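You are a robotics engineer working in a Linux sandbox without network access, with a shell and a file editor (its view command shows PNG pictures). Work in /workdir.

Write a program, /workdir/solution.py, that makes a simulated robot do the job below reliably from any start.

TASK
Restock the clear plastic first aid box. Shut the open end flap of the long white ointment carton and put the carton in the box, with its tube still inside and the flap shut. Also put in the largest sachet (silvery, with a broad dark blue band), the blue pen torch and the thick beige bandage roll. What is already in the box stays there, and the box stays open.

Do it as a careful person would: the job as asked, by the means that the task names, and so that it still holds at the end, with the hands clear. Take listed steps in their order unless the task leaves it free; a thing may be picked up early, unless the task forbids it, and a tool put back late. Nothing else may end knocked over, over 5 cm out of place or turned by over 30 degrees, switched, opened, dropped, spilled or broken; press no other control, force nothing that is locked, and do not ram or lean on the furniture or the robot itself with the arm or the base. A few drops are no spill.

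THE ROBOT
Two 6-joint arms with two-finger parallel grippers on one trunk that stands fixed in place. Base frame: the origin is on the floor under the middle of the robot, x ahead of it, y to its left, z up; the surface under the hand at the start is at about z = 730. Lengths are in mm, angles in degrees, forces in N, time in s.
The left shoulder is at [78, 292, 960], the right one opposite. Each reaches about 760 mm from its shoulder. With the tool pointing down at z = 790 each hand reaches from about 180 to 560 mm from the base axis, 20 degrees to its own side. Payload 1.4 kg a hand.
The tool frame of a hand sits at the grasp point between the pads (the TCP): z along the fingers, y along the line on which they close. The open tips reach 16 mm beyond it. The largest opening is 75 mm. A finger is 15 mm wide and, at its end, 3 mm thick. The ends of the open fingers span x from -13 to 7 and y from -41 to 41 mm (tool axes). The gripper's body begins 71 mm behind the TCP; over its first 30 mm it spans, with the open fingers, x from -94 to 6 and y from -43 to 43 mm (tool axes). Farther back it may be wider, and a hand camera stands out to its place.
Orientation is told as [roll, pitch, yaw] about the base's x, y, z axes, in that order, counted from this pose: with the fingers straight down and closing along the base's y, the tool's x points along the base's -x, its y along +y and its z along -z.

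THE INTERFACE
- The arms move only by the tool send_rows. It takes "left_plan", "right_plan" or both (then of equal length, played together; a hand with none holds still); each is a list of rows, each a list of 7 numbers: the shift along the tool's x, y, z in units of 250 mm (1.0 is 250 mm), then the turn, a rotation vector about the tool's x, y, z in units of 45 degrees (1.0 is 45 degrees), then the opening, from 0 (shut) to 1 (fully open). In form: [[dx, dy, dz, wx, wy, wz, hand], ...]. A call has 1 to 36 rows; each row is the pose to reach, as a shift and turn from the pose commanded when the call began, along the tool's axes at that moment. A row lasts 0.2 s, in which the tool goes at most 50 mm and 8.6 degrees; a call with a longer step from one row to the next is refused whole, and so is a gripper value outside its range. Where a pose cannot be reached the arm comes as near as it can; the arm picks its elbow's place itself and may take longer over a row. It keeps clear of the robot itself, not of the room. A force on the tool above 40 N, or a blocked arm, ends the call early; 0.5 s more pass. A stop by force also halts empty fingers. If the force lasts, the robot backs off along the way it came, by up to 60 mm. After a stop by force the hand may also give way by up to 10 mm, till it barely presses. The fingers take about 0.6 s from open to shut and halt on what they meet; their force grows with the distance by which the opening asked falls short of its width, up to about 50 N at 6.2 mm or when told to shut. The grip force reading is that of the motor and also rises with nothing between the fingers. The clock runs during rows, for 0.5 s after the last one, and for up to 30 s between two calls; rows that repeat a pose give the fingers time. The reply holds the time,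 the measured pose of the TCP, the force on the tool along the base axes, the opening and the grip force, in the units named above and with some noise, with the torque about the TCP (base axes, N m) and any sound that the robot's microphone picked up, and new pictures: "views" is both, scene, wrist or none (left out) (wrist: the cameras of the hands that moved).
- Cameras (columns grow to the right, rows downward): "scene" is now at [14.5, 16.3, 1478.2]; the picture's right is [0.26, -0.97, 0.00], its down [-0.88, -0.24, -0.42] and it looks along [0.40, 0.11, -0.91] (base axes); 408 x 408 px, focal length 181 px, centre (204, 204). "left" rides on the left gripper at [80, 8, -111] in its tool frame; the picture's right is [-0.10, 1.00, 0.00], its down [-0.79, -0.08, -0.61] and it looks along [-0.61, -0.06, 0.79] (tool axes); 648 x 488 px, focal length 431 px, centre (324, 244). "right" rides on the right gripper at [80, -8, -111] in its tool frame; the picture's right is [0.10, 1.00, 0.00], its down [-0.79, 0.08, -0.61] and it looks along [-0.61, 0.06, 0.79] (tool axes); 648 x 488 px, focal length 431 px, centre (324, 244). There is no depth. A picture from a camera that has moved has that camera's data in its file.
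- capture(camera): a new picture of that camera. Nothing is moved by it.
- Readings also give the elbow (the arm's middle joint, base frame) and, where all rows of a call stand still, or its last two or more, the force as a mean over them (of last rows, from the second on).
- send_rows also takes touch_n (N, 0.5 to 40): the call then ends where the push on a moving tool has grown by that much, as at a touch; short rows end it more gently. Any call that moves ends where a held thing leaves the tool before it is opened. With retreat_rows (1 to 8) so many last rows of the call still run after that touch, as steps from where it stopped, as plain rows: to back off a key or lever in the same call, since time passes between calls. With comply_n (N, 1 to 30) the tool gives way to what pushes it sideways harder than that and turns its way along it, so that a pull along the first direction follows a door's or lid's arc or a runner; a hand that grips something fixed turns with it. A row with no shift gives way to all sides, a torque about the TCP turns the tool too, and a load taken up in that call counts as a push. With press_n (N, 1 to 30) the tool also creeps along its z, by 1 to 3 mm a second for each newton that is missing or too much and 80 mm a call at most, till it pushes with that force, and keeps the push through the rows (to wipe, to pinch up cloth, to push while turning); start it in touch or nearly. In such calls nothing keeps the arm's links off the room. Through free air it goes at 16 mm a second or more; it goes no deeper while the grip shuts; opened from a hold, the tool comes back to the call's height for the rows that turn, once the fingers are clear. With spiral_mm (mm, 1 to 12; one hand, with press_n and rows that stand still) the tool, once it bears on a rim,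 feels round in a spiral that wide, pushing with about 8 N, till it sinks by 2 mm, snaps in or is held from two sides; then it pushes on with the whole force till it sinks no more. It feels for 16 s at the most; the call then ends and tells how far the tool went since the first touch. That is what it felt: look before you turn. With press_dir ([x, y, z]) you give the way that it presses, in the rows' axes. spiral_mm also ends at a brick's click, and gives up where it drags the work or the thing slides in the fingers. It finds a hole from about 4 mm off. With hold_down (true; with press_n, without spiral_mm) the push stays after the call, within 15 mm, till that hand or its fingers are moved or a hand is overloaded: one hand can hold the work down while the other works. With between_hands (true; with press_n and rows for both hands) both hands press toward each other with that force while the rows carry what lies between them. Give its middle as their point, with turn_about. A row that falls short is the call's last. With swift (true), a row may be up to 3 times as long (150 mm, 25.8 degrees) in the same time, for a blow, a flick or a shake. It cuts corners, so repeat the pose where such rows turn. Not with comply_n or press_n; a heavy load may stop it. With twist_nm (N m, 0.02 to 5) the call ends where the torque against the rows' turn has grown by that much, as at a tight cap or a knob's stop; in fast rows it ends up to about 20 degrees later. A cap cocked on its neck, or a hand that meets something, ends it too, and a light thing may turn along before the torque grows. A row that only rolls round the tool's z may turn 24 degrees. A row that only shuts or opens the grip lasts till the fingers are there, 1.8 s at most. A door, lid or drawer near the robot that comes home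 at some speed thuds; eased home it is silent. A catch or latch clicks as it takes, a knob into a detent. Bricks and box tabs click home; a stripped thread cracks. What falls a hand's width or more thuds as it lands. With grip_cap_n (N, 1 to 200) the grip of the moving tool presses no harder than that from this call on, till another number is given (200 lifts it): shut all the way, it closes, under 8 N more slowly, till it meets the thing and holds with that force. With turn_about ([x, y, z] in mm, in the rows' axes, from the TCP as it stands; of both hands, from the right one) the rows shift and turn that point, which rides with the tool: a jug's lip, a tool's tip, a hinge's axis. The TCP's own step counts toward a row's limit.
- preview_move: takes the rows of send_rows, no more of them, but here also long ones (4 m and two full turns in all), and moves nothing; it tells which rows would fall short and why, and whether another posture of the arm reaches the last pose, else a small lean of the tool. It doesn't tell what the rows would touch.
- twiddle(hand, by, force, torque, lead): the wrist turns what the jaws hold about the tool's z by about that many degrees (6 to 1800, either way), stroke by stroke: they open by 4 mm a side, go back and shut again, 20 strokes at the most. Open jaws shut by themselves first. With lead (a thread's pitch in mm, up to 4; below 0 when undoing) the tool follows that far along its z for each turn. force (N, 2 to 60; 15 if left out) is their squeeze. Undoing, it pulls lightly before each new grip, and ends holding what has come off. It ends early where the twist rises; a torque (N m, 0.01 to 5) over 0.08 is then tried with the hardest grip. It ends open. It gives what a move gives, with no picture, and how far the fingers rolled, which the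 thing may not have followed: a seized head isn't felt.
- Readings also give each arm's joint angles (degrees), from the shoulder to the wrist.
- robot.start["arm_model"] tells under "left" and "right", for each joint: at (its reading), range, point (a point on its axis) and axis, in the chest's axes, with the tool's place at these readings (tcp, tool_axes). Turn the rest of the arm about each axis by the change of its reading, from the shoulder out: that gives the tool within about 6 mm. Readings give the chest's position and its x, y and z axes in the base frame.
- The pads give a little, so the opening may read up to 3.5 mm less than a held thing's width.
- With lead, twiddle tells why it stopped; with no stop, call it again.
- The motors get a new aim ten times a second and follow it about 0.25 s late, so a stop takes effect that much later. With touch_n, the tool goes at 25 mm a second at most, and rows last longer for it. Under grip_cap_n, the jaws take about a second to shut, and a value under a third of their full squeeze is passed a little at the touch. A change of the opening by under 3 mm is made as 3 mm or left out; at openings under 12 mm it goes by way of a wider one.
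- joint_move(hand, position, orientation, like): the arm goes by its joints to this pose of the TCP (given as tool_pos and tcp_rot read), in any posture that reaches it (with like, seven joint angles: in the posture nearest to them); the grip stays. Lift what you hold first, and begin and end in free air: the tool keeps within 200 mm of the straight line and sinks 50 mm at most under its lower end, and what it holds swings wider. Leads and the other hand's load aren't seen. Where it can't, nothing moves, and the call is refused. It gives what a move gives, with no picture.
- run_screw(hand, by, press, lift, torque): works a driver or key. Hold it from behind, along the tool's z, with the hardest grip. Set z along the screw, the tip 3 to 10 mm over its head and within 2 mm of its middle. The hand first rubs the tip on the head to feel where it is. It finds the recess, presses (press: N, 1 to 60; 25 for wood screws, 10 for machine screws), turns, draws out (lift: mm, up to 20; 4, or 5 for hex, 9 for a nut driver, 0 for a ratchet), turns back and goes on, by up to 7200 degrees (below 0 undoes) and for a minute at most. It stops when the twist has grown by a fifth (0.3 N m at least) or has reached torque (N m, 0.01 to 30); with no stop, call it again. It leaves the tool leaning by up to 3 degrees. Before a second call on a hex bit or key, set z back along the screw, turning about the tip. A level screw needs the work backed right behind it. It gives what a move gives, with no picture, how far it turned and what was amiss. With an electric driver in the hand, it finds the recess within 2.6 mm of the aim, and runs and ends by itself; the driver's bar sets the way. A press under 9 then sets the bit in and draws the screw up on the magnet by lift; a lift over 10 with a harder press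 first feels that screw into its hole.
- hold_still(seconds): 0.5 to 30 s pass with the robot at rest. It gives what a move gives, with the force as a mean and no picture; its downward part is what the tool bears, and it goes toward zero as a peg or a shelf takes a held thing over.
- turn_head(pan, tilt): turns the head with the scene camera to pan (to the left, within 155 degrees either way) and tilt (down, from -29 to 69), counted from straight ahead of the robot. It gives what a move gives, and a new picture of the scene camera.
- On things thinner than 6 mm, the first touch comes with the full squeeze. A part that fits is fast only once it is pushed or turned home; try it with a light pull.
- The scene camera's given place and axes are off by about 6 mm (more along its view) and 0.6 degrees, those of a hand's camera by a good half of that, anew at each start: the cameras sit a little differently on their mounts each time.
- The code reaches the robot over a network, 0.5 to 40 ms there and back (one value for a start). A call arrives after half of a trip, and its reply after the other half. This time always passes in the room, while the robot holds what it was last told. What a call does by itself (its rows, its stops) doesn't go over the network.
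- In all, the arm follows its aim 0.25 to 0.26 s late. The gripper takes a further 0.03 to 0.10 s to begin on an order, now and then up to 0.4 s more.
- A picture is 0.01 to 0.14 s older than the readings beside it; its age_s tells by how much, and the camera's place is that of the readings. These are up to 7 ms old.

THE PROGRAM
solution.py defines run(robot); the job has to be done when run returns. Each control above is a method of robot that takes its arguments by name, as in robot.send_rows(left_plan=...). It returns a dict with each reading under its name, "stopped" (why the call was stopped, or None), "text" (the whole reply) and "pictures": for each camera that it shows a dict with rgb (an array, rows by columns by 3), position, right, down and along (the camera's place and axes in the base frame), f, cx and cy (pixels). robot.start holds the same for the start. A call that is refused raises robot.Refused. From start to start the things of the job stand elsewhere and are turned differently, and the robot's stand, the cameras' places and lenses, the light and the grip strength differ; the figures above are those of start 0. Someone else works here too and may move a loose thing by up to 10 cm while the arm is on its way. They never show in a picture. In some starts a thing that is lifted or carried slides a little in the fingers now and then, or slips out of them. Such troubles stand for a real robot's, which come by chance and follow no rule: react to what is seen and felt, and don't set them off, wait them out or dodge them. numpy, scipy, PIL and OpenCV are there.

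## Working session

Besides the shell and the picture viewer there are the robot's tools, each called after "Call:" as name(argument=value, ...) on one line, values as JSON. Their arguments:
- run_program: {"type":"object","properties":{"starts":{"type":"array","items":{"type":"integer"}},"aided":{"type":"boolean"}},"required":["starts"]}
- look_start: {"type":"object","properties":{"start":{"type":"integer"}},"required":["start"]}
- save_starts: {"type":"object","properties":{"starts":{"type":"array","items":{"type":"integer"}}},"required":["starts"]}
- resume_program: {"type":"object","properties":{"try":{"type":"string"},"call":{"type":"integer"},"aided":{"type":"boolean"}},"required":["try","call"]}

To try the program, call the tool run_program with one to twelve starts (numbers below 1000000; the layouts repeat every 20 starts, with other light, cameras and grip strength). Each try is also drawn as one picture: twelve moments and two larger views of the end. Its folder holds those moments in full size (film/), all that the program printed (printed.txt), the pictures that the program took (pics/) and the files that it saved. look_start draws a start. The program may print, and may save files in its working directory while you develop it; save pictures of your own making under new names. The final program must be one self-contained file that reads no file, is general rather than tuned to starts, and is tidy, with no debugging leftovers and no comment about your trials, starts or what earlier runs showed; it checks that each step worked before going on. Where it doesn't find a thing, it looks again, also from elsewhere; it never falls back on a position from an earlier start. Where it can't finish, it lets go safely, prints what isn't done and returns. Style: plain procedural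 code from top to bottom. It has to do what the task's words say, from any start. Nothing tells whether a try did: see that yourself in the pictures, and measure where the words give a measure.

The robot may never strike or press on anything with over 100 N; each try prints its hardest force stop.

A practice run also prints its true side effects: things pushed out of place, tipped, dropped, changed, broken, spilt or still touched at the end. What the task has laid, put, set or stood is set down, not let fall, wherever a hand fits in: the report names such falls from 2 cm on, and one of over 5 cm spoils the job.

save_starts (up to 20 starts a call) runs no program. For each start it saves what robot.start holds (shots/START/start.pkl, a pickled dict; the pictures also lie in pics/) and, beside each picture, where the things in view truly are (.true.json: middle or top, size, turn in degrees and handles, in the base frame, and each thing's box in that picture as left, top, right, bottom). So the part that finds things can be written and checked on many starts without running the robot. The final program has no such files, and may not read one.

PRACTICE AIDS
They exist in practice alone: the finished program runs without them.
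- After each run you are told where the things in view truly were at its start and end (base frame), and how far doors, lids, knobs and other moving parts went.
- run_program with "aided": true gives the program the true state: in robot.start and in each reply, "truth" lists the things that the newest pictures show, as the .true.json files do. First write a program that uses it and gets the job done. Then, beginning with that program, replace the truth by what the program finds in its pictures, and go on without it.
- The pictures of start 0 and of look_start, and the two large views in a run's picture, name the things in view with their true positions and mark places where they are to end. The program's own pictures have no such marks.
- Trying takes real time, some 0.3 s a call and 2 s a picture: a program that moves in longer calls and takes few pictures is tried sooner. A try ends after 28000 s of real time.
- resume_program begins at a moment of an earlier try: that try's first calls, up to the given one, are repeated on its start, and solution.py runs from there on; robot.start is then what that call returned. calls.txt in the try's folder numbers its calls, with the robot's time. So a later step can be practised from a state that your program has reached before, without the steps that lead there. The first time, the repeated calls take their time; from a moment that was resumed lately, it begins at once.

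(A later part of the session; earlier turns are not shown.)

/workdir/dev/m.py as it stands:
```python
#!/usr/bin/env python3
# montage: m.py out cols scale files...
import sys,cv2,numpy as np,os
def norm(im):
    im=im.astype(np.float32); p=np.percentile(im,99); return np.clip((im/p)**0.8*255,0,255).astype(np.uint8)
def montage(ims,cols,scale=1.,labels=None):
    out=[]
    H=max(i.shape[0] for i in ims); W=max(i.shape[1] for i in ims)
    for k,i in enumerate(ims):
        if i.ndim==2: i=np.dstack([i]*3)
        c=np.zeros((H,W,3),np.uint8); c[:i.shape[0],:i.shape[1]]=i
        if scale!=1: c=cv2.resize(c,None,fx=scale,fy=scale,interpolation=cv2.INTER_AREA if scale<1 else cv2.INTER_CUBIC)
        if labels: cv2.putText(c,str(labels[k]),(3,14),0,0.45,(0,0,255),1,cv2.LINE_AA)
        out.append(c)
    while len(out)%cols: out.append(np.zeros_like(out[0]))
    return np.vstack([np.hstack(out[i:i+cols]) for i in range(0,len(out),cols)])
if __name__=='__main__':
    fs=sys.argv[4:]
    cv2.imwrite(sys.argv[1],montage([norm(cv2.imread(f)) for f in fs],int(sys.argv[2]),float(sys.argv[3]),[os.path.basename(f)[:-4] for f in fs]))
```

Call:
run_program(starts=[601,602,603,604,605,606,608,610,615,617,618,619])

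```text
start 601: the program ran to its end; ended at 403 s after 256 calls; force stops 0; side effects: none; picture: runs/034_start601/film.png
truly, at the start (base frame, mm): carton flap middle [267.0, 183.0, 758.0], turned to 100.0 degrees (shut 0.0, open 150.0); ointment carton middle [268.0, 254.0, 742.0], turned -91.0 degrees; first aid box middle [436.0, 311.0, 770.0], turned 1.0 degrees; rehydration salts sachet middle [300.0, 414.0, 732.0]; pen torch middle [271.0, -16.0, 738.0], turned -18.0 degrees; crepe bandage middle [480.0, 148.0, 750.0]; tweezer arm middle [407.0, -291.0, 735.0], turned to -0.0 degrees (shut 0.0, open 2.0); tweezers middle [400.0, -290.0, 732.0], turned 84.0 degrees; Monday lid middle [472.0, -222.0, 754.0], turned to -0.0 degrees (shut 0.0, open 125.0); blister pack middle [395.0, -210.0, 732.0], turned 14.0 degrees; vitamin capsule middle [487.0, -343.0, 740.0], turned -14.0 degrees; Tuesday lid middle [498.0, -221.0, 754.0], turned to -0.0 degrees (shut 0.0, open 125.0); inspection card middle [355.0, -385.0, 730.0], its own corners [[302.0, -428.0, 730.0], [412.0, -422.0, 730.0], [408.0, -342.0, 730.0], [298.0, -348.0, 730.0]], 100% lying open; vitamin capsule middle [484.0, -368.0, 740.0], turned 5.0 degrees; capsule dish middle [495.0, -355.0, 740.0], turned 0.0 degrees; vitamin capsule middle [508.0, -359.0, 740.0], turned 62.0 degrees
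truly, at the end (base frame, mm): ointment carton middle [417.0, 310.0, 751.0], turned 78.0 degrees; first aid box middle [430.0, 310.0, 770.0], turned 2.0 degrees; rehydration salts sachet middle [463.0, 323.0, 744.0]; pen torch middle [391.0, 327.0, 772.0], turned 95.0 degrees; crepe bandage middle [471.0, 318.0, 763.0]; hand gel pump bottle pump middle [262.0, -525.0, 928.0], slid to -0.0 (shut 0.0, open 13.0); lid middle [355.0, -490.0, 859.0], turned 80.0 degrees; hand gel pump bottle middle [260.0, -515.0, 818.0], turned 100.0 degrees; rubber stamp middle [250.0, -425.0, 769.0], turned 80.0 degrees; medicine bottle middle [355.0, -490.0, 798.0], turned 80.0 degrees; gauze bandage middle [379.0, 317.0, 751.0]; surgical tape roll middle [385.0, 228.0, 756.0], turned 91.0 degrees; water bottle middle [260.0, -620.0, 836.0], turned 100.0 degrees; inspection card middle [355.0, -385.0, 730.0], its own corners [[302.0, -428.0, 730.0], [412.0, -422.0, 730.0], [408.0, -342.0, 730.0], [298.0, -348.0, 730.0]], 100% lying open; bottle cap middle [411.0, 234.0, 750.0], turned 97.0 degrees; contents list middle [285.0, -245.0, 731.0], its own corners [[238.0, -322.0, 730.0], [343.0, -315.0, 730.0], [332.0, -168.0, 730.0], [228.0, -175.0, 731.0]], 100% lying open
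truly, parts that move: carton flap turns from 0 (shut) to 150 (open) degrees: 100 at the start, 0 to 100 on the way, -0 at the end; tweezer arm turns from 0 (shut) to 2 (open) degrees: -0 at the start, -0 to -0 on the way, -0 at the end; Monday lid turns from 0 (shut) to 125 (open) degrees: -0 at the start, -0 to -0 on the way, -0 at the end; Tuesday lid turns from 0 (shut) to 125 (open) degrees: -0 at the start, -0 to -0 on the way, -0 at the end; torch key slides from 0 (shut) to 2 (open) mm: -0 at the start, -0 to -0 on the way, -0 at the end; Wednesday lid turns from 0 (shut) to 125 (open) degrees: -0 at the start, -0 to -0 on the way, -0 at the end; Thursday lid turns from 0 (shut) to 125 (open) degrees: -0 at the start, -0 to -0 on the way, -0 at the end; hand gel pump bottle pump slides from 0 (shut) to 13 (open) mm: -0 at the start, -0 to -0 on the way, -0 at the end

start 602: the program ran to its end; ended at 71 s after 70 calls; force stops 0; side effects: none; picture: runs/034_start602/film.png
truly, at the start (base frame, mm): carton flap middle [217.0, 233.0, 758.0], turned to 100.0 degrees (shut 0.0, open 150.0); ointment carton middle [218.0, 304.0, 742.0], turned -91.0 degrees; first aid box middle [386.0, 361.0, 770.0], turned 1.0 degrees; rehydration salts sachet middle [250.0, 464.0, 732.0]; pen torch middle [214.0, 31.0, 738.0], turned -87.0 degrees; crepe bandage middle [430.0, 198.0, 750.0]; vitamin capsule middle [434.0, -318.0, 740.0], turned 5.0 degrees; vitamin capsule middle [437.0, -293.0, 740.0], turned -14.0 degrees; capsule dish middle [445.0, -305.0, 740.0], turned 0.0 degrees; vitamin capsule middle [458.0, -309.0, 740.0], turned 62.0 degrees; tweezer arm middle [357.0, -241.0, 735.0], turned to -0.0 degrees (shut 0.0, open 2.0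); tweezers middle [350.0, -240.0, 732.0], turned 84.0 degrees; inspection card middle [305.0, -335.0, 730.0], its own corners [[252.0, -378.0, 730.0], [362.0, -372.0, 730.0], [358.0, -292.0, 730.0], [248.0, -298.0, 730.0]], 100% lying open; Monday lid middle [422.0, -172.0, 754.0], turned to -0.0 degrees (shut 0.0, open 125.0); medicine cup middle [460.0, -415.0, 751.0], turned 0.0 degrees; Tuesday lid middle [448.0, -171.0, 754.0], turned to -0.0 degrees (shut 0.0, open 125.0)
truly, at the end (base frame, mm): carton flap middle [217.0, 233.0, 758.0], turned to 100.0 degrees (shut 0.0, open 150.0); ointment carton middle [218.0, 304.0, 742.0], turned -91.0 degrees; first aid box middle [386.0, 361.0, 770.0], turned 1.0 degrees; rehydration salts sachet middle [250.0, 464.0, 732.0]; pen torch middle [214.0, 31.0, 738.0], turned -87.0 degrees; crepe bandage middle [430.0, 198.0, 750.0]; surgical tape roll middle [339.0, 280.0, 757.0], turned 90.0 degrees; gauze bandage middle [344.0, 367.0, 751.0]; gauze swab middle [377.0, 352.0, 757.0], its own corners [[360.0, 307.0, 769.0], [422.0, 335.0, 751.0], [395.0, 397.0, 750.0], [333.0, 371.0, 771.0]], 100% lying open; clear plastic bag middle [380.0, 379.0, 761.0]; first aid lid middle [386.0, 360.0, 736.0], turned -179.0 degrees; antiseptic bottle middle [405.0, 295.0, 750.0], turned 91.0 degrees; blister pack middle [350.0, -20.0, 732.0], turned 0.0 degrees; Monday lid middle [422.0, -172.0, 754.0], turned to -0.0 degrees (shut 0.0, open 125.0); Tuesday lid middle [448.0, -171.0, 754.0], turned to -0.0 degrees (shut 0.0, open 125.0); Wednesday lid middle [474.0, -170.0, 754.0], turned to -0.0 degrees (shut 0.0, open 125.0)
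truly, parts that move: carton flap turns from 0 (shut) to 150 (open) degrees: 100 at the start, 100 to 100 on the way, 100 at the end; tweezer arm turns from 0 (shut) to 2 (open) degrees: -0 at the start, -0 to -0 on the way, -0 at the end; Monday lid turns from 0 (shut) to 125 (open) degrees: -0 at the start, -0 to -0 on the way, -0 at the end; Tuesday lid turns from 0 (shut) to 125 (open) degrees: -0 at the start, -0 to -0 on the way, -0 at the end; thermometer key slides from 0 (shut) to 2 (open) mm: -0 at the start, -0 to -0 on the way, -0 at the end; torch key slides from 0 (shut) to 2 (open) mm: -0 at the start, -0 to -0 on the way, -0 at the end; Wednesday lid turns from 0 (shut) to 125 (open) degrees: -0 at the start, -0 to -0 on the way, -0 at the end; Thursday lid turns from 0 (shut) to 125 (open) degrees: -0 at the start, -0 to -0 on the way, -0 at the end
seek carton 26
Stopped, since the carton is not in sight 70
Not done: the carton's flap is not shut. 70
Not done: the carton was not seen to arrive in the box. 70
Not done: the sachet was not seen to arrive in the box. 70
Not done: the torch was not seen to arrive in the box. 70
Not done: the bandage was not seen to arrive in the box. 70

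start 603: the program ran to its end; ended at 459 s after 289 calls; force stops 0; side effects: none; picture: runs/034_start603/film.png
truly, at the start (base frame, mm): carton flap middle [354.0, -24.0, 758.0], turned to 100.0 degrees (shut 0.0, open 150.0); ointment carton middle [405.0, 25.0, 742.0], turned -136.0 degrees; first aid box middle [563.0, -53.0, 770.0], turned -44.0 degrees; rehydration salts sachet middle [540.0, 116.0, 732.0]; pen torch middle [211.0, -190.0, 738.0], turned 18.0 degrees; crepe bandage middle [480.0, -199.0, 750.0]; blister pack middle [269.0, -297.0, 732.0], turned -45.0 degrees; Monday lid middle [212.0, -455.0, 754.0], turned to -0.0 degrees (shut 0.0, open 125.0); Tuesday lid middle [231.0, -473.0, 754.0], turned to -0.0 degrees (shut 0.0, open 125.0); Wednesday lid middle [250.0, -491.0, 754.0], turned to -0.0 degrees (shut 0.0, open 125.0); Thursday lid middle [269.0, -508.0, 754.0], turned to -0.0 degrees (shut 0.0, open 125.0); Friday lid middle [288.0, -526.0, 754.0], turned to -0.0 degrees (shut 0.0, open 125.0); pill box middle [270.0, -508.0, 741.0], turned -43.0 degrees; Saturday lid middle [307.0, -544.0, 754.0], turned to -0.0 degrees (shut 0.0, open 125.0); surgical tape roll middle [473.0, -77.0, 757.0], turned 45.0 degrees; Sunday lid middle [326.0, -562.0, 754.0], turned to -0.0 degrees (shut 0.0, open 125.0)
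truly, at the end (base frame, mm): carton flap middle [500.0, -72.0, 764.0], turned to -0.0 degrees (shut 0.0, open 150.0); ointment carton middle [550.0, -39.0, 758.0], turned -146.0 degrees; first aid box middle [560.0, -52.0, 770.0], turned -44.0 degrees; rehydration salts sachet middle [597.0, -67.0, 744.0]; pen torch middle [552.0, -24.0, 775.0], turned -151.0 degrees; crepe bandage middle [571.0, -78.0, 776.0]; Monday lid middle [212.0, -455.0, 754.0], turned to -0.0 degrees (shut 0.0, open 125.0); Tuesday lid middle [231.0, -473.0, 754.0], turned to -0.0 degrees (shut 0.0, open 125.0); Wednesday lid middle [250.0, -491.0, 754.0], turned to -0.0 degrees (shut 0.0, open 125.0); Thursday lid middle [269.0, -508.0, 754.0], turned to -0.0 degrees (shut 0.0, open 125.0); blister pack middle [269.0, -297.0, 732.0], turned -45.0 degrees; Friday lid middle [288.0, -526.0, 754.0], turned to -0.0 degrees (shut 0.0, open 125.0); pill box middle [270.0, -508.0, 741.0], turned -43.0 degrees; Saturday lid middle [307.0, -544.0, 754.0], turned to -0.0 degrees (shut 0.0, open 125.0); Sunday lid middle [326.0, -562.0, 754.0], turned to -0.0 degrees (shut 0.0, open 125.0); capsule dish middle [134.0, -566.0, 740.0], turned -45.0 degrees
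truly, parts that move: carton flap turns from 0 (shut) to 150 (open) degrees: 100 at the start, 0 to 100 on the way, -0 at the end; Monday lid turns from 0 (shut) to 125 (open) degrees: -0 at the start, -0 to -0 on the way, -0 at the end; Tuesday lid turns from 0 (shut) to 125 (open) degrees: -0 at the start, -0 to -0 on the way, -0 at the end; Wednesday lid turns from 0 (shut) to 125 (open) degrees: -0 at the start, -0 to -0 on the way, -0 at the end; Thursday lid turns from 0 (shut) to 125 (open) degrees: -0 at the start, -0 to -0 on the way, -0 at the end; Friday lid turns from 0 (shut) to 125 (open) degrees: -0 at the start, -0 to -0 on the way, -0 at the end; Saturday lid turns from 0 (shut) to 125 (open) degrees: -0 at the start, -0 to -0 on the way, -0 at the end; Sunday lid turns from 0 (shut) to 125 (open) degrees: -0 at the start, -0 to -0 on the way, -0 at the end
Looking again, since the torch is no longer where it was 189
Looking again, since the torch is no longer where it was 201

start 604: the program ran to its end; ended at 439 s after 272 calls; force stops 0; side effects: none; picture: runs/034_start604/film.png
truly, at the start (base frame, mm): carton flap middle [318.0, 83.0, 758.0], turned to 100.0 degrees (shut 0.0, open 150.0); ointment carton middle [369.0, 131.0, 742.0], turned -136.0 degrees; first aid box middle [528.0, 53.0, 770.0], turned -44.0 degrees; rehydration salts sachet middle [505.0, 222.0, 732.0]; pen torch middle [303.0, -38.0, 738.0], turned -93.0 degrees; crepe bandage middle [445.0, -93.0, 750.0]; Wednesday lid middle [215.0, -385.0, 754.0], turned to -0.0 degrees (shut 0.0, open 125.0); Thursday lid middle [234.0, -402.0, 754.0], turned to -0.0 degrees (shut 0.0, open 125.0); Tuesday lid middle [196.0, -367.0, 754.0],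 turned to -0.0 degrees (shut 0.0, open 125.0); Friday lid middle [253.0, -420.0, 754.0], turned to -0.0 degrees (shut 0.0, open 125.0); Saturday lid middle [272.0, -438.0, 754.0], turned to -0.0 degrees (shut 0.0, open 125.0); pill box middle [235.0, -402.0, 741.0], turned -43.0 degrees; Sunday lid middle [291.0, -455.0, 754.0], turned to -0.0 degrees (shut 0.0, open 125.0); blister pack middle [233.0, -191.0, 732.0], turned -45.0 degrees; surgical tape roll middle [438.0, 29.0, 757.0], turned 45.0 degrees; torch key middle [301.0, -62.0, 748.0], slid to -0.0 (shut 0.0, open 2.0)
truly, at the end (base frame, mm): ointment carton middle [528.0, 61.0, 758.0], turned 29.0 degrees; first aid box middle [527.0, 54.0, 770.0], turned -44.0 degrees; rehydration salts sachet middle [568.0, 37.0, 748.0]; pen torch middle [512.0, 80.0, 763.0], turned -145.0 degrees; crepe bandage middle [551.0, 26.0, 772.0]; Wednesday lid middle [215.0, -385.0, 754.0], turned to -0.0 degrees (shut 0.0, open 125.0); Thursday lid middle [234.0, -402.0, 754.0], turned to -0.0 degrees (shut 0.0, open 125.0); Tuesday lid middle [196.0, -367.0, 754.0], turned to -0.0 degrees (shut 0.0, open 125.0); Friday lid middle [253.0, -420.0, 754.0], turned to -0.0 degrees (shut 0.0, open 125.0); Saturday lid middle [272.0, -438.0, 754.0], turned to -0.0 degrees (shut 0.0, open 125.0); Sunday lid middle [291.0, -455.0, 754.0], turned to -0.0 degrees (shut 0.0, open 125.0); pill box middle [235.0, -402.0, 741.0], turned -43.0 degrees; steel gallipot middle [216.0, -534.0, 748.0], turned -45.0 degrees; blister pack middle [233.0, -191.0, 732.0], turned -45.0 degrees; teaspoon middle [134.0, -643.0, 737.0], turned 41.0 degrees; medicine bottle middle [-95.0, -456.0, 798.0], turned 35.0 degrees
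truly, parts that move: carton flap turns from 0 (shut) to 150 (open) degrees: 100 at the start, 0 to 100 on the way, 0.1 at the end; Wednesday lid turns from 0 (shut) to 125 (open) degrees: -0 at the start, -0 to -0 on the way, -0 at the end; Thursday lid turns from 0 (shut) to 125 (open) degrees: -0 at the start, -0 to -0 on the way, -0 at the end; Tuesday lid turns from 0 (shut) to 125 (open) degrees: -0 at the start, -0 to -0 on the way, -0 at the end; Friday lid turns from 0 (shut) to 125 (open) degrees: -0 at the start, -0 to -0 on the way, -0 at the end; Saturday lid turns from 0 (shut) to 125 (open) degrees: -0 at the start, -0 to -0 on the way, -0 at the end; Sunday lid turns from 0 (shut) to 125 (open) degrees: -0 at the start, -0 to -0 on the way, -0 at the end; torch key slides from 0 (shut) to 2 (open) mm: -0 at the start, -0 to -0 on the way, -0 at the end
Looking again, since the torch is no longer where it was 178

start 605: the program ran to its end; ended at 417 s after 258 calls; force stops 0; side effects: none; picture: runs/034_start605/film.png
truly, at the start (base frame, mm): carton flap middle [318.0, 12.0, 758.0], turned to 100.0 degrees (shut 0.0, open 150.0); ointment carton middle [369.0, 61.0, 742.0], turned -136.0 degrees; first aid box middle [528.0, -17.0, 770.0], turned -44.0 degrees; rehydration salts sachet middle [504.0, 152.0, 732.0]; pen torch middle [266.0, -24.0, 738.0], turned 145.0 degrees; crepe bandage middle [445.0, -164.0, 750.0]; surgical tape roll middle [438.0, -41.0, 757.0], turned 45.0 degrees; blister pack middle [233.0, -262.0, 732.0], turned -45.0 degrees; bottle cap middle [467.0, -50.0, 750.0], turned 46.0 degrees; antiseptic bottle middle [495.0, -78.0, 750.0], turned 46.0 degrees; gauze bandage middle [503.0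, 16.0, 751.0]; gauze swab middle [515.0, -17.0, 757.0], its own corners [[472.0, -37.0, 769.0], [535.0, -61.0, 751.0], [560.0, 2.0, 750.0], [498.0, 27.0, 771.0]], 100% lying open; clear plastic bag middle [537.0, -1.0, 761.0]; first aid lid middle [528.0, -17.0, 736.0], turned 136.0 degrees; cotton wool roll middle [583.0, 36.0, 753.0]; gauze swab middle [586.0, -181.0, 732.0], its own corners [[538.0, -194.0, 734.0], [599.0, -229.0, 731.0], [634.0, -168.0, 732.0], [573.0, -134.0, 732.0]], 100% lying open
truly, at the end (base frame, mm): carton flap middle [577.0, 29.0, 750.0], turned to -0.0 degrees (shut 0.0, open 150.0); ointment carton middle [527.0, -3.0, 751.0], turned 33.0 degrees; first aid box middle [529.0, -17.0, 770.0], turned -44.0 degrees; rehydration salts sachet middle [564.0, -29.0, 745.0]; pen torch middle [528.0, 5.0, 771.0], turned 46.0 degrees; crepe bandage middle [543.0, -70.0, 775.0]; Tuesday lid middle [196.0, -437.0, 754.0], turned to -0.0 degrees (shut 0.0, open 125.0); Wednesday lid middle [215.0, -455.0, 754.0], turned to -0.0 degrees (shut 0.0, open 125.0); Thursday lid middle [234.0, -473.0, 754.0], turned to -0.0 degrees (shut 0.0, open 125.0); Friday lid middle [253.0, -491.0, 754.0], turned to -0.0 degrees (shut 0.0, open 125.0); Saturday lid middle [272.0, -508.0, 754.0], turned to -0.0 degrees (shut 0.0, open 125.0); pill box middle [235.0, -472.0, 741.0], turned -43.0 degrees; Sunday lid middle [291.0, -526.0, 754.0], turned to -0.0 degrees (shut 0.0, open 125.0); blister pack middle [233.0, -262.0, 732.0], turned -45.0 degrees; capsule dish middle [99.0, -530.0, 740.0], turned -45.0 degrees; steel gallipot middle [216.0, -604.0, 748.0], turned -45.0 degrees
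truly, parts that move: carton flap turns from 0 (shut) to 150 (open) degrees: 100 at the start, 0 to 100 on the way, -0 at the end; Tuesday lid turns from 0 (shut) to 125 (open) degrees: -0 at the start, -0 to -0 on the way, -0 at the end; Wednesday lid turns from 0 (shut) to 125 (open) degrees: -0 at the start, -0 to -0 on the way, -0 at the end; Thursday lid turns from 0 (shut) to 125 (open) degrees: -0 at the start, -0 to -0 on the way, -0 at the end; Friday lid turns from 0 (shut) to 125 (open) degrees: -0 at the start, -0 to -0 on the way, -0 at the end; Saturday lid turns from 0 (shut) to 125 (open) degrees: -0 at the start, -0 to -0 on the way, -0 at the end; Sunday lid turns from 0 (shut) to 125 (open) degrees: -0 at the start, -0 to -0 on the way, -0 at the end; torch key slides from 0 (shut) to 2 (open) mm: -0 at the start, -0 to -0 on the way, -0 at the end

start 606: the program ran to its end; ended at 406 s after 262 calls; force stops 0; side effects: none; picture: runs/034_start606/film.png
truly, at the start (base frame, mm): carton flap middle [367.0, 83.0, 758.0], turned to 100.0 degrees (shut 0.0, open 150.0); ointment carton middle [368.0, 154.0, 742.0], turned -91.0 degrees; first aid box middle [536.0, 211.0, 770.0], turned 1.0 degrees; rehydration salts sachet middle [400.0, 314.0, 732.0]; pen torch middle [397.0, -135.0, 738.0], turned -20.0 degrees; crepe bandage middle [580.0, 48.0, 750.0]; gauze bandage middle [494.0, 217.0, 751.0]; surgical tape roll middle [489.0, 130.0, 757.0], turned 90.0 degrees; torch key middle [419.0, -143.0, 748.0], slid to -0.0 (shut 0.0, open 2.0); clear plastic bag middle [530.0, 229.0, 761.0]; gauze swab middle [527.0, 202.0, 757.0], its own corners [[510.0, 157.0, 769.0], [572.0, 185.0, 751.0], [545.0, 247.0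, 750.0], [483.0, 221.0, 771.0]], 100% lying open; bottle cap middle [516.0, 145.0, 750.0], turned 91.0 degrees; cotton wool roll middle [537.0, 288.0, 753.0]; first aid lid middle [536.0, 210.0, 736.0], turned -179.0 degrees; antiseptic bottle middle [555.0, 145.0, 750.0], turned 91.0 degrees; blister pack middle [500.0, -170.0, 732.0], turned 0.0 degrees
truly, at the end (base frame, mm): ointment carton middle [525.0, 215.0, 759.0], turned 80.0 degrees; first aid box middle [537.0, 211.0, 770.0], turned 1.0 degrees; rehydration salts sachet middle [570.0, 227.0, 748.0]; pen torch middle [490.0, 229.0, 774.0], turned -88.0 degrees; crepe bandage middle [573.0, 180.0, 778.0]; rubber stamp middle [350.0, -525.0, 769.0], turned 80.0 degrees; contents list middle [385.0, -345.0, 731.0], its own corners [[338.0, -422.0, 730.0], [443.0, -415.0, 730.0], [432.0, -268.0, 730.0], [328.0, -275.0, 731.0]], 100% lying open; hand gel pump bottle middle [360.0, -615.0, 818.0], turned 100.0 degrees; lid middle [455.0, -590.0, 859.0], turned 80.0 degrees; torch key middle [490.0, 205.0, 784.0], slid to -0.0 (shut 0.0, open 2.0); gauze bandage middle [486.0, 218.0, 751.0]; inspection card middle [455.0, -485.0, 730.0], its own corners [[402.0, -528.0, 730.0], [512.0, -522.0, 730.0], [508.0, -442.0, 730.0], [398.0, -448.0, 730.0]], 100% lying open; medicine bottle middle [455.0, -590.0, 798.0], turned 80.0 degrees; cotton wool roll middle [538.0, 294.0, 753.0]; tweezer arm middle [507.0, -391.0, 735.0], turned to -0.0 degrees (shut 0.0, open 2.0); blister pack middle [495.0, -310.0, 732.0], turned 14.0 degrees
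truly, parts that move: carton flap turns from 0 (shut) to 150 (open) degrees: 100 at the start, 0 to 100 on the way, -0 at the end; torch key slides from 0 (shut) to 2 (open) mm: -0 at the start, -0 to -0 on the way, -0 at the end; tweezer arm turns from 0 (shut) to 2 (open) degrees: -0 at the start, -0 to -0 on the way, -0 at the end; Monday lid turns from 0 (shut) to 125 (open) degrees: -0 at the start, -0 to -0 on the way, -0 at the end; Tuesday lid turns from 0 (shut) to 125 (open) degrees: -0 at the start, -0 to -0 on the way, -0 at the end; Wednesday lid turns from 0 (shut) to 125 (open) degrees: -0 at the start, -0 to -0 on the way, -0 at the end; Thursday lid turns from 0 (shut) to 125 (open) degrees: -0 at the start, -0 to -0 on the way, -0 at the end; hand gel pump bottle pump slides from 0 (shut) to 13 (open) mm: -0 at the start, -0 to -0 on the way, -0 at the end

start 608: the program ran to its end; ended at 436 s after 267 calls; force stops 0; side effects: none; picture: runs/034_start608/film.png
truly, at the start (base frame, mm): carton flap middle [367.0, 83.0, 758.0], turned to 100.0 degrees (shut 0.0, open 150.0); ointment carton middle [368.0, 154.0, 742.0], turned -91.0 degrees; first aid box middle [536.0, 211.0, 770.0], turned 1.0 degrees; rehydration salts sachet middle [400.0, 314.0, 732.0]; pen torch middle [362.0, -110.0, 738.0], turned -82.0 degrees; crepe bandage middle [580.0, 48.0, 750.0]; torch key middle [365.0, -134.0, 748.0], slid to -0.0 (shut 0.0, open 2.0); gauze bandage middle [494.0, 217.0, 751.0]; surgical tape roll middle [489.0, 130.0, 757.0], turned 90.0 degrees; clear plastic bag middle [530.0, 229.0, 761.0]; gauze swab middle [527.0, 202.0, 757.0], its own corners [[510.0, 157.0, 769.0], [572.0, 185.0, 751.0], [545.0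, 247.0, 750.0], [483.0, 221.0, 771.0]], 100% lying open; cotton wool roll middle [537.0, 288.0, 753.0]; bottle cap middle [516.0, 145.0, 750.0], turned 91.0 degrees; first aid lid middle [536.0, 210.0, 736.0], turned -179.0 degrees; blister pack middle [500.0, -170.0, 732.0], turned 0.0 degrees; antiseptic bottle middle [555.0, 145.0, 750.0], turned 91.0 degrees
truly, at the end (base frame, mm): ointment carton middle [519.0, 220.0, 759.0], turned 85.0 degrees; first aid box middle [536.0, 211.0, 770.0], turned 1.0 degrees; rehydration salts sachet middle [570.0, 229.0, 745.0]; pen torch middle [491.0, 230.0, 773.0], turned 91.0 degrees; crepe bandage middle [569.0, 193.0, 773.0]; rubber stamp middle [350.0, -525.0, 769.0], turned 80.0 degrees; contents list middle [385.0, -345.0, 731.0], its own corners [[338.0, -422.0, 730.0], [443.0, -415.0, 730.0], [432.0, -268.0, 730.0], [328.0, -275.0, 731.0]], 100% lying open; hand gel pump bottle middle [360.0, -615.0, 818.0], turned 100.0 degrees; lid middle [455.0, -590.0, 859.0], turned 80.0 degrees; gauze bandage middle [485.0, 217.0, 750.0]; inspection card middle [455.0, -485.0, 730.0], its own corners [[402.0, -528.0, 730.0], [512.0, -522.0, 730.0], [508.0, -442.0, 730.0], [398.0, -448.0, 730.0]], 100% lying open; medicine bottle middle [455.0, -590.0, 798.0], turned 80.0 degrees; blister pack middle [495.0, -310.0, 732.0], turned 14.0 degrees; tweezer arm middle [507.0, -391.0, 735.0], turned to -0.0 degrees (shut 0.0, open 2.0); cotton wool roll middle [541.0, 299.0, 753.0]; surgical tape roll middle [490.0, 130.0, 756.0], turned 90.0 degrees
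truly, parts that move: carton flap turns from 0 (shut) to 150 (open) degrees: 100 at the start, 0 to 100 on the way, -0 at the end; torch key slides from 0 (shut) to 2 (open) mm: -0 at the start, -0 to -0 on the way, -0 at the end; hand gel pump bottle pump slides from 0 (shut) to 13 (open) mm: -0 at the start, -0 to -0 on the way, -0 at the end; Monday lid turns from 0 (shut) to 125 (open) degrees: -0 at the start, -0 to -0 on the way, -0 at the end; Tuesday lid turns from 0 (shut) to 125 (open) degrees: -0 at the start, -0 to -0 on the way, -0 at the end; tweezer arm turns from 0 (shut) to 2 (open) degrees: -0 at the start, -0 to -0 on the way, -0 at the end; Wednesday lid turns from 0 (shut) to 125 (open) degrees: -0 at the start, -0 to -0 on the way, -0 at the end; Thursday lid turns from 0 (shut) to 125 (open) degrees: -0 at the start, -0 to -0 on the way, -0 at the end
seek box 256

start 610: the program ran to its end; ended at 389 s after 262 calls; force stops 0; side effects: none; picture: runs/034_start610/film.png
truly, at the start (base frame, mm): carton flap middle [354.0, -24.0, 758.0], turned to 100.0 degrees (shut 0.0, open 150.0); ointment carton middle [405.0, 25.0, 742.0], turned -136.0 degrees; first aid box middle [563.0, -53.0, 770.0], turned -44.0 degrees; rehydration salts sachet middle [540.0, 116.0, 732.0]; pen torch middle [374.0, -211.0, 738.0], turned 100.0 degrees; crepe bandage middle [480.0, -199.0, 750.0]; blister pack middle [269.0, -297.0, 732.0], turned -45.0 degrees; torch key middle [370.0, -188.0, 748.0], slid to -0.0 (shut 0.0, open 2.0); Monday lid middle [212.0, -455.0, 754.0], turned to -0.0 degrees (shut 0.0, open 125.0); Tuesday lid middle [231.0, -473.0, 754.0], turned to -0.0 degrees (shut 0.0, open 125.0); Wednesday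 lid middle [250.0, -491.0, 754.0], turned to -0.0 degrees (shut 0.0, open 125.0); Thursday lid middle [269.0, -508.0, 754.0], turned to -0.0 degrees (shut 0.0, open 125.0); Friday lid middle [288.0, -526.0, 754.0], turned to -0.0 degrees (shut 0.0, open 125.0); pill box middle [270.0, -508.0, 741.0], turned -43.0 degrees; Saturday lid middle [307.0, -544.0, 754.0], turned to -0.0 degrees (shut 0.0, open 125.0); surgical tape roll middle [473.0, -77.0, 757.0], turned 45.0 degrees
truly, at the end (base frame, mm): carton flap middle [510.0, -69.0, 757.0], turned to -0.0 degrees (shut 0.0, open 150.0); ointment carton middle [564.0, -43.0, 758.0], turned -155.0 degrees; first aid box middle [564.0, -53.0, 770.0], turned -44.0 degrees; rehydration salts sachet middle [595.0, -74.0, 746.0]; pen torch middle [551.0, -23.0, 769.0], turned 31.0 degrees; crepe bandage middle [567.0, -89.0, 778.0]; Monday lid middle [212.0, -455.0, 754.0], turned to -0.0 degrees (shut 0.0, open 125.0); Tuesday lid middle [231.0, -473.0, 754.0], turned to -0.0 degrees (shut 0.0, open 125.0); Wednesday lid middle [250.0, -491.0, 754.0], turned to -0.0 degrees (shut 0.0, open 125.0); Thursday lid middle [269.0, -508.0, 754.0], turned to -0.0 degrees (shut 0.0, open 125.0); blister pack middle [269.0, -297.0, 732.0], turned -45.0 degrees; Friday lid middle [288.0, -526.0, 754.0], turned to -0.0 degrees (shut 0.0, open 125.0); pill box middle [270.0, -508.0, 741.0], turned -43.0 degrees; Saturday lid middle [307.0, -544.0, 754.0], turned to -0.0 degrees (shut 0.0, open 125.0); Sunday lid middle [326.0, -562.0, 754.0], turned to -0.0 degrees (shut 0.0, open 125.0); capsule dish middle [134.0, -566.0, 740.0], turned -45.0 degrees
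truly, parts that move: carton flap turns from 0 (shut) to 150 (open) degrees: 100 at the start, 0 to 100 on the way, -0 at the end; torch key slides from 0 (shut) to 2 (open) mm: -0 at the start, -0 to -0 on the way, -0 at the end; Monday lid turns from 0 (shut) to 125 (open) degrees: -0 at the start, -0 to -0 on the way, -0 at the end; Tuesday lid turns from 0 (shut) to 125 (open) degrees: -0 at the start, -0 to -0 on the way, -0 at the end; Wednesday lid turns from 0 (shut) to 125 (open) degrees: -0 at the start, -0 to -0 on the way, -0 at the end; Thursday lid turns from 0 (shut) to 125 (open) degrees: -0 at the start, -0 to -0 on the way, -0 at the end; Friday lid turns from 0 (shut) to 125 (open) degrees: -0 at the start, -0 to -0 on the way, -0 at the end; Saturday lid turns from 0 (shut) to 125 (open) degrees: -0 at the start, -0 to -0 on the way, -0 at the end

start 615: the program ran to its end; ended at 401 s after 258 calls; force stops 0; side effects: none; picture: runs/034_start615/film.png
truly, at the start (base frame, mm): carton flap middle [283.0, -23.0, 758.0], turned to 100.0 degrees (shut 0.0, open 150.0); ointment carton middle [334.0, 25.0, 742.0], turned -136.0 degrees; first aid box middle [493.0, -53.0, 770.0], turned -44.0 degrees; rehydration salts sachet middle [469.0, 117.0, 732.0]; pen torch middle [233.0, -119.0, 738.0], turned -1.0 degrees; crepe bandage middle [409.0, -199.0, 750.0]; surgical tape roll middle [403.0, -77.0, 757.0], turned 45.0 degrees; bottle cap middle [432.0, -85.0, 750.0], turned 46.0 degrees; antiseptic bottle middle [460.0, -113.0, 750.0], turned 46.0 degrees; gauze swab middle [480.0, -52.0, 757.0], its own corners [[437.0, -73.0, 769.0], [500.0, -96.0, 751.0], [525.0, -34.0, 750.0], [463.0, -8.0, 771.0]],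 100% lying open; gauze bandage middle [467.0, -19.0, 751.0]; clear plastic bag middle [502.0, -36.0, 761.0]; blister pack middle [198.0, -297.0, 732.0], turned -45.0 degrees; first aid lid middle [492.0, -53.0, 736.0], turned 136.0 degrees; cotton wool roll middle [547.0, 1.0, 753.0]; plaster strip middle [559.0, -174.0, 731.0], its own corners [[481.0, -190.0, 731.0], [542.0, -251.0, 731.0], [636.0, -157.0, 731.0], [575.0, -96.0, 730.0]], 100% lying open
truly, at the end (base frame, mm): carton flap middle [439.0, -70.0, 753.0], turned to -0.0 degrees (shut 0.0, open 150.0); ointment carton middle [488.0, -36.0, 752.0], turned -145.0 degrees; first aid box middle [490.0, -51.0, 770.0], turned -44.0 degrees; rehydration salts sachet middle [532.0, -63.0, 744.0]; pen torch middle [468.0, -5.0, 773.0], turned -128.0 degrees; crepe bandage middle [516.0, -66.0, 767.0]; Thursday lid middle [199.0, -508.0, 754.0], turned to -0.0 degrees (shut 0.0, open 125.0); blister pack middle [198.0, -297.0, 732.0], turned -45.0 degrees; Friday lid middle [218.0, -526.0, 754.0], turned to -0.0 degrees (shut 0.0, open 125.0); pill box middle [200.0, -508.0, 741.0], turned -43.0 degrees; Saturday lid middle [237.0, -544.0, 754.0], turned to -0.0 degrees (shut 0.0, open 125.0); Sunday lid middle [256.0, -561.0, 754.0], turned to -0.0 degrees (shut 0.0, open 125.0); steel gallipot middle [181.0, -640.0, 748.0], turned -45.0 degrees; inspection card middle [-56.0, -488.0, 730.0], its own corners [[-124.0, -481.0, 730.0], [-42.0, -554.0, 730.0], [11.0, -495.0, 730.0], [-71.0, -421.0, 730.0]], 100% lying open; surgical tape roll middle [400.0, -76.0, 757.0], turned 45.0 degrees; lid middle [-131.0, -562.0, 859.0], turned 35.0 degrees
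truly, parts that move: carton flap turns from 0 (shut) to 150 (open) degrees: 100 at the start, -0 to 100 on the way, -0 at the end; torch key slides from 0 (shut) to 2 (open) mm: -0 at the start, -0 to -0 on the way, -0 at the end; Monday lid turns from 0 (shut) to 125 (open) degrees: -0 at the start, -0 to -0 on the way, -0 at the end; Tuesday lid turns from 0 (shut) to 125 (open) degrees: -0 at the start, -0 to -0 on the way, -0 at the end; Wednesday lid turns from 0 (shut) to 125 (open) degrees: -0 at the start, -0 to -0 on the way, -0 at the end; Thursday lid turns from 0 (shut) to 125 (open) degrees: -0 at the start, -0 to -0 on the way, -0 at the end; Friday lid turns from 0 (shut) to 125 (open) degrees: -0 at the start, -0 to -0 on the way, -0 at the end; Saturday lid turns from 0 (shut) to 125 (open) degrees: -0 at the start, -0 to -0 on the way, -0 at the end
Looking again, since the torch is no longer where it was 177

start 617: the program ran to its end; ended at 409 s after 263 calls; force stops 0; side effects: none; picture: runs/034_start617/film.png
truly, at the start (base frame, mm): carton flap middle [354.0, -24.0, 758.0], turned to 100.0 degrees (shut 0.0, open 150.0); ointment carton middle [405.0, 25.0, 742.0], turned -136.0 degrees; first aid box middle [563.0, -53.0, 770.0], turned -44.0 degrees; rehydration salts sachet middle [540.0, 116.0, 732.0]; pen torch middle [219.0, -120.0, 738.0], turned -5.0 degrees; crepe bandage middle [480.0, -199.0, 750.0]; blister pack middle [269.0, -297.0, 732.0], turned -45.0 degrees; Monday lid middle [212.0, -455.0, 754.0], turned to -0.0 degrees (shut 0.0, open 125.0); Tuesday lid middle [231.0, -473.0, 754.0], turned to -0.0 degrees (shut 0.0, open 125.0); torch key middle [242.0, -122.0, 748.0], slid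 to -0.0 (shut 0.0, open 2.0); Wednesday lid middle [250.0, -491.0, 754.0], turned to -0.0 degrees (shut 0.0, open 125.0); Thursday lid middle [269.0, -508.0, 754.0], turned to -0.0 degrees (shut 0.0, open 125.0); Friday lid middle [288.0, -526.0, 754.0], turned to -0.0 degrees (shut 0.0, open 125.0); pill box middle [270.0, -508.0, 741.0], turned -43.0 degrees; Saturday lid middle [307.0, -544.0, 754.0], turned to -0.0 degrees (shut 0.0, open 125.0); surgical tape roll middle [473.0, -77.0, 757.0], turned 45.0 degrees
truly, at the end (base frame, mm): carton flap middle [511.0, -71.0, 751.0], turned to -0.0 degrees (shut 0.0, open 150.0); ointment carton middle [559.0, -35.0, 753.0], turned -143.0 degrees; first aid box middle [563.0, -51.0, 770.0], turned -44.0 degrees; rehydration salts sachet middle [598.0, -65.0, 741.0]; pen torch middle [583.0, -58.0, 749.0], turned -152.0 degrees; crepe bandage middle [531.0, -112.0, 784.0]; Monday lid middle [212.0, -455.0, 754.0], turned to -0.0 degrees (shut 0.0, open 125.0); Tuesday lid middle [231.0, -473.0, 754.0], turned to -0.0 degrees (shut 0.0, open 125.0); Wednesday lid middle [250.0, -491.0, 754.0], turned to -0.0 degrees (shut 0.0, open 125.0); Thursday lid middle [269.0, -508.0, 754.0], turned to -0.0 degrees (shut 0.0, open 125.0); blister pack middle [269.0, -297.0, 732.0], turned -45.0 degrees; Friday lid middle [288.0, -526.0, 754.0], turned to -0.0 degrees (shut 0.0, open 125.0); pill box middle [270.0, -508.0, 741.0], turned -43.0 degrees; Saturday lid middle [307.0, -544.0, 754.0], turned to -0.0 degrees (shut 0.0, open 125.0); Sunday lid middle [326.0, -562.0, 754.0], turned to -0.0 degrees (shut 0.0, open 125.0); capsule dish middle [134.0, -566.0, 740.0], turned -45.0 degrees
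truly, parts that move: carton flap turns from 0 (shut) to 150 (open) degrees: 100 at the start, -0 to 100 on the way, -0 at the end; Monday lid turns from 0 (shut) to 125 (open) degrees: -0 at the start, -0 to -0 on the way, -0 at the end; Tuesday lid turns from 0 (shut) to 125 (open) degrees: -0 at the start, -0 to -0 on the way, -0 at the end; torch key slides from 0 (shut) to 2 (open) mm: -0 at the start, -0 to -0 on the way, -0 at the end; Wednesday lid turns from 0 (shut) to 125 (open) degrees: -0 at the start, -0 to -0 on the way, -0 at the end; Thursday lid turns from 0 (shut) to 125 (open) degrees: -0 at the start, -0 to -0 on the way, -0 at the end; Friday lid turns from 0 (shut) to 125 (open) degrees: -0 at the start, -0 to -0 on the way, -0 at the end; Saturday lid turns from 0 (shut) to 125 (open) degrees: -0 at the start, -0 to -0 on the way, -0 at the end

start 618: the program ran to its end; ended at 409 s after 260 calls; force stops 0; side effects: none; picture: runs/034_start618/film.png
truly, at the start (base frame, mm): carton flap middle [367.0, 83.0, 758.0], turned to 100.0 degrees (shut 0.0, open 150.0); ointment carton middle [368.0, 154.0, 742.0], turned -91.0 degrees; first aid box middle [536.0, 211.0, 770.0], turned 1.0 degrees; rehydration salts sachet middle [400.0, 314.0, 732.0]; pen torch middle [321.0, -148.0, 738.0], turned -77.0 degrees; crepe bandage middle [580.0, 48.0, 750.0]; torch key middle [327.0, -171.0, 748.0], slid to -0.0 (shut 0.0, open 2.0); gauze bandage middle [494.0, 217.0, 751.0]; surgical tape roll middle [489.0, 130.0, 757.0], turned 90.0 degrees; blister pack middle [500.0, -170.0, 732.0], turned 0.0 degrees; clear plastic bag middle [530.0, 229.0, 761.0]; gauze swab middle [527.0, 202.0, 757.0], its own corners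 [[510.0, 157.0, 769.0], [572.0, 185.0, 751.0], [545.0, 247.0, 750.0], [483.0, 221.0, 771.0]], 100% lying open; bottle cap middle [516.0, 145.0, 750.0], turned 91.0 degrees; cotton wool roll middle [537.0, 288.0, 753.0]; first aid lid middle [536.0, 210.0, 736.0], turned -179.0 degrees; contents list middle [385.0, -345.0, 731.0], its own corners [[338.0, -422.0, 730.0], [443.0, -415.0, 730.0], [432.0, -268.0, 730.0], [328.0, -275.0, 731.0]], 100% lying open
truly, at the end (base frame, mm): ointment carton middle [518.0, 217.0, 758.0], turned 86.0 degrees; first aid box middle [532.0, 211.0, 770.0], turned 2.0 degrees; rehydration salts sachet middle [569.0, 234.0, 747.0]; pen torch middle [493.0, 226.0, 770.0], turned 91.0 degrees; crepe bandage middle [557.0, 195.0, 774.0]; rubber stamp middle [350.0, -525.0, 769.0], turned 80.0 degrees; contents list middle [385.0, -345.0, 731.0], its own corners [[338.0, -422.0, 730.0], [443.0, -415.0, 730.0], [432.0, -268.0, 730.0], [328.0, -275.0, 731.0]], 100% lying open; lid middle [455.0, -590.0, 859.0], turned 80.0 degrees; hand gel pump bottle middle [360.0, -615.0, 818.0], turned 100.0 degrees; gauze bandage middle [480.0, 214.0, 752.0]; inspection card middle [455.0, -485.0, 730.0], its own corners [[402.0, -528.0, 730.0], [512.0, -522.0, 730.0], [508.0, -442.0, 730.0], [398.0, -448.0, 730.0]], 100% lying open; medicine bottle middle [455.0, -590.0, 798.0], turned 80.0 degrees; cotton wool roll middle [531.0, 300.0, 753.0]; tweezer arm middle [507.0, -391.0, 735.0], turned to -0.0 degrees (shut 0.0, open 2.0); blister pack middle [495.0, -310.0, 732.0], turned 14.0 degrees; surgical tape roll middle [487.0, 130.0, 756.0], turned 90.0 degrees
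truly, parts that move: carton flap turns from 0 (shut) to 150 (open) degrees: 100 at the start, -0 to 100 on the way, 0 at the end; torch key slides from 0 (shut) to 2 (open) mm: -0 at the start, -0 to -0 on the way, -0 at the end; hand gel pump bottle pump slides from 0 (shut) to 13 (open) mm: -0 at the start, -0 to -0 on the way, -0 at the end; Monday lid turns from 0 (shut) to 125 (open) degrees: -0 at the start, -0 to -0 on the way, -0 at the end; Tuesday lid turns from 0 (shut) to 125 (open) degrees: -0 at the start, -0 to -0 on the way, -0 at the end; tweezer arm turns from 0 (shut) to 2 (open) degrees: -0 at the start, -0 to -0 on the way, -0 at the end; Wednesday lid turns from 0 (shut) to 125 (open) degrees: -0 at the start, -0 to -0 on the way, -0 at the end; Thursday lid turns from 0 (shut) to 125 (open) degrees: -0 at the start, -0 to -0 on the way, -0 at the end

start 619: the program ran to its end; ended at 395 s after 254 calls; force stops 0; side effects: none; picture: runs/034_start619/film.png
truly, at the start (base frame, mm): carton flap middle [318.0, -59.0, 758.0], turned to 100.0 degrees (shut 0.0, open 150.0); ointment carton middle [369.0, -10.0, 742.0], turned -136.0 degrees; first aid box middle [528.0, -88.0, 770.0], turned -44.0 degrees; rehydration salts sachet middle [504.0, 81.0, 732.0]; pen torch middle [281.0, -238.0, 738.0], turned -89.0 degrees; crepe bandage middle [445.0, -234.0, 750.0]; torch key middle [281.0, -262.0, 748.0], slid to -0.0 (shut 0.0, open 2.0); surgical tape roll middle [438.0, -112.0, 757.0], turned 45.0 degrees; blister pack middle [233.0, -332.0, 732.0], turned -45.0 degrees; bottle cap middle [467.0, -121.0, 750.0], turned 46.0 degrees; antiseptic bottle middle [496.0, -148.0, 750.0], turned 46.0 degrees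; gauze swab middle [515.0, -88.0, 757.0], its own corners [[472.0, -108.0, 769.0], [535.0, -132.0, 751.0], [560.0, -69.0, 750.0], [498.0, -44.0, 771.0]], 100% lying open; gauze bandage middle [503.0, -54.0, 751.0]; clear plastic bag middle [537.0, -71.0, 761.0]; first aid lid middle [528.0, -88.0, 736.0], turned 136.0 degrees; gauze swab middle [586.0, -252.0, 732.0], its own corners [[539.0, -265.0, 734.0], [599.0, -300.0, 731.0], [634.0, -239.0, 732.0], [573.0, -204.0, 732.0]], 100% lying open
truly, at the end (base frame, mm): carton flap middle [476.0, -111.0, 761.0], turned to -0.0 degrees (shut 0.0, open 150.0); ointment carton middle [523.0, -73.0, 758.0], turned -141.0 degrees; first aid box middle [528.0, -88.0, 770.0], turned -44.0 degrees; rehydration salts sachet middle [572.0, -96.0, 747.0]; pen torch middle [510.0, -53.0, 770.0], turned 44.0 degrees; crepe bandage middle [548.0, -110.0, 767.0]; blister pack middle [233.0, -332.0, 732.0], turned -45.0 degrees; Tuesday lid middle [196.0, -508.0, 754.0], turned to -0.0 degrees (shut 0.0, open 125.0); Wednesday lid middle [215.0, -526.0, 754.0], turned to -0.0 degrees (shut 0.0, open 125.0); Thursday lid middle [234.0, -544.0, 754.0], turned to -0.0 degrees (shut 0.0, open 125.0); Friday lid middle [253.0, -561.0, 754.0], turned to -0.0 degrees (shut 0.0, open 125.0); pill box middle [235.0, -543.0, 741.0], turned -43.0 degrees; Saturday lid middle [272.0, -579.0, 754.0], turned to -0.0 degrees (shut 0.0, open 125.0); Sunday lid middle [291.0, -597.0, 754.0], turned to -0.0 degrees (shut 0.0, open 125.0); capsule dish middle [99.0, -601.0, 740.0], turned -45.0 degrees; steel gallipot middle [216.0, -675.0, 748.0], turned -45.0 degrees
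truly, parts that move: carton flap turns from 0 (shut) to 150 (open) degrees: 100 at the start, 0 to 100 on the way, -0 at the end; torch key slides from 0 (shut) to 2 (open) mm: -0 at the start, -0 to -0 on the way, -0 at the end; Tuesday lid turns from 0 (shut) to 125 (open) degrees: -0 at the start, -0 to -0 on the way, -0 at the end; Wednesday lid turns from 0 (shut) to 125 (open) degrees: -0 at the start, -0 to -0 on the way, -0 at the end; Thursday lid turns from 0 (shut) to 125 (open) degrees: -0 at the start, -0 to -0 on the way, -0 at the end; Friday lid turns from 0 (shut) to 125 (open) degrees: -0 at the start, -0 to -0 on the way, -0 at the end; Saturday lid turns from 0 (shut) to 125 (open) degrees: -0 at the start, -0 to -0 on the way, -0 at the end; Sunday lid turns from 0 (shut) to 125 (open) degrees: -0 at the start, -0 to -0 on the way, -0 at the end
```

```bash
cd /workdir; cat runs/034_start602/log.txt | head -50; ls runs/034_start602/pics | grep png | head -60; cat dev/lib.py
```

```text
26   refine box 12 fit 0.74 [381.8 358.2 730. ] -0.5 d [-0.7  0.7]
26   refine box 12 fit 0.74 [381.8 358.2 730. ] 179.5 d [ 0.7 -0.7]
26  spot box True [381.8 358.2 730. ] -0.5
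26   refine open carton 12 fit 0.51 [ 426.8 -458.1  730. ] 175.5 d [0.7 0.7]
26   refine open carton 12 fit 0.49 [ 413.1 -461.6  730. ] -4.0 d [-14.   -5.3]
26  spot carton False None
26  SEEK carton
52   refine open carton 12 fit 0.52 [ 425.6 -458.2  730. ] 175.5 d [-0.7  0.7]
52   refine open carton 12 fit 0.51 [ 410.5 -462.3  730. ] -4.5 d [-14.  -6.]
52  spot carton False None
70   refine open carton 8 fit 0.48 [578.2 599.3 730. ] 179.5 d [-0.7  0.7]
70   refine open carton 8 fit 0.46 [591.5 592.  730. ] -0.5 d [14. -8.]
70  spot carton False None
70 PRINT Stopped, since the carton is not in sight
70 PRINT Not done: the carton's flap is not shut.
70 PRINT Not done: the carton was not seen to arrive in the box.
70 PRINT Not done: the sachet was not seen to arrive in the box.
70 PRINT Not done: the torch was not seen to arrive in the box.
70 PRINT Not done: the bandage was not seen to arrive in the box.
000_left.png
000_right.png
000_scene.png
003_left.png
005_left.png
008_left.png
010_left.png
012_left.png
014_left.png
018_right.png
020_right.png
022_right.png
025_right.png
027_right.png
029_right.png
033_left.png
035_left.png
037_left.png
040_left.png
042_left.png
044_left.png
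048_right.png
050_right.png
052_right.png
054_right.png
057_right.png
059_right.png
063_left.png
065_left.png
068_left.png
070_left.png
074_right.png
076_right.png
078_right.png
080_right.png
import glob,pickle,time,sys,os
for f in sorted(glob.glob('/workdir/src/*.py')): exec(compile(open(f).read(),f,'exec'))
sys.path.insert(0,'/workdir/dev')
from m import norm,montage
np.set_printoptions(suppress=True,precision=1,linewidth=170)
def tri(views,pairs):
    P=[]
    for i,j,a,b in pairs:
        A,B=views[i]['pose'],views[j]['pose']; a=a@A[1].T; b=b@B[1].T; t=B[0]-A[0]; c=(a*b).sum(1)
        s=(a@t-c*(b@t))/(1-c*c); u=(c*(a@t)-b@t)/(1-c*c); X=A[0]+a*s[:,None]; Y=B[0]+b*u[:,None]
        ok=(np.linalg.norm(X-Y,axis=1)<.8)&(c<np.cos(np.radians(15))); P.append(((X+Y)/2)[ok])
    return np.vstack(P)
def true_bot(s):
    st=pickle.load(open(f'/workdir/shots/{s}/start.pkl','rb')); T=TRUTH[s]
    bot={'robot':None,'reply':dict(st),'arms':{h:make_arm(st,h) for h in HANDS},'stowed':[]}
    b=T['first aid box']; box=flat_pose(*b['centre'][:2],TABLE,b['yaw'])
    at=lambda u,v,yaw:compose(box,flat_pose(v,u,0,yaw))
    bot['places']={'box':box,'carton':flat_pose(*T['ointment carton']['centre'][:2],TABLE,T['ointment carton']['yaw']),'sachet':at(101.5,-137.5,-93),'bandage':at(-163,41,15.5),
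        'torch':flat_pose(*T['pen torch']['centre'][:2],TABLE,T['pen torch']['yaw'])}
    return bot
import json
TRUTH={}
for s in range(20):
    TRUTH[s]={}
    for f in glob.glob(f'/workdir/shots/{s}/pics/*.true.json'):
        j=json.load(open(f)); j=j if isinstance(j,list) else j.get('things',j.get('truth'))
        for t in j: TRUTH[s][t['name']]=t
def load_views(run):
    V=pickle.load(open(f'/workdir/runs/{run}/views.pkl','rb')); fs=[f for f in sorted(glob.glob(f'/workdir/runs/{run}/pics/*.png')) if not os.path.basename(f).startswith('000')]
    fs.sort(key=lambda f:int(os.path.basename(f).split('_')[0])); fs=fs[len(fs)-len(V):]
    for v,f in zip(V,fs): v['rgb']=cv2.imread(f)[...,::-1].copy(); v['free']=cv2.imdecode(v['free'],0); v['file']=f
    return V
```

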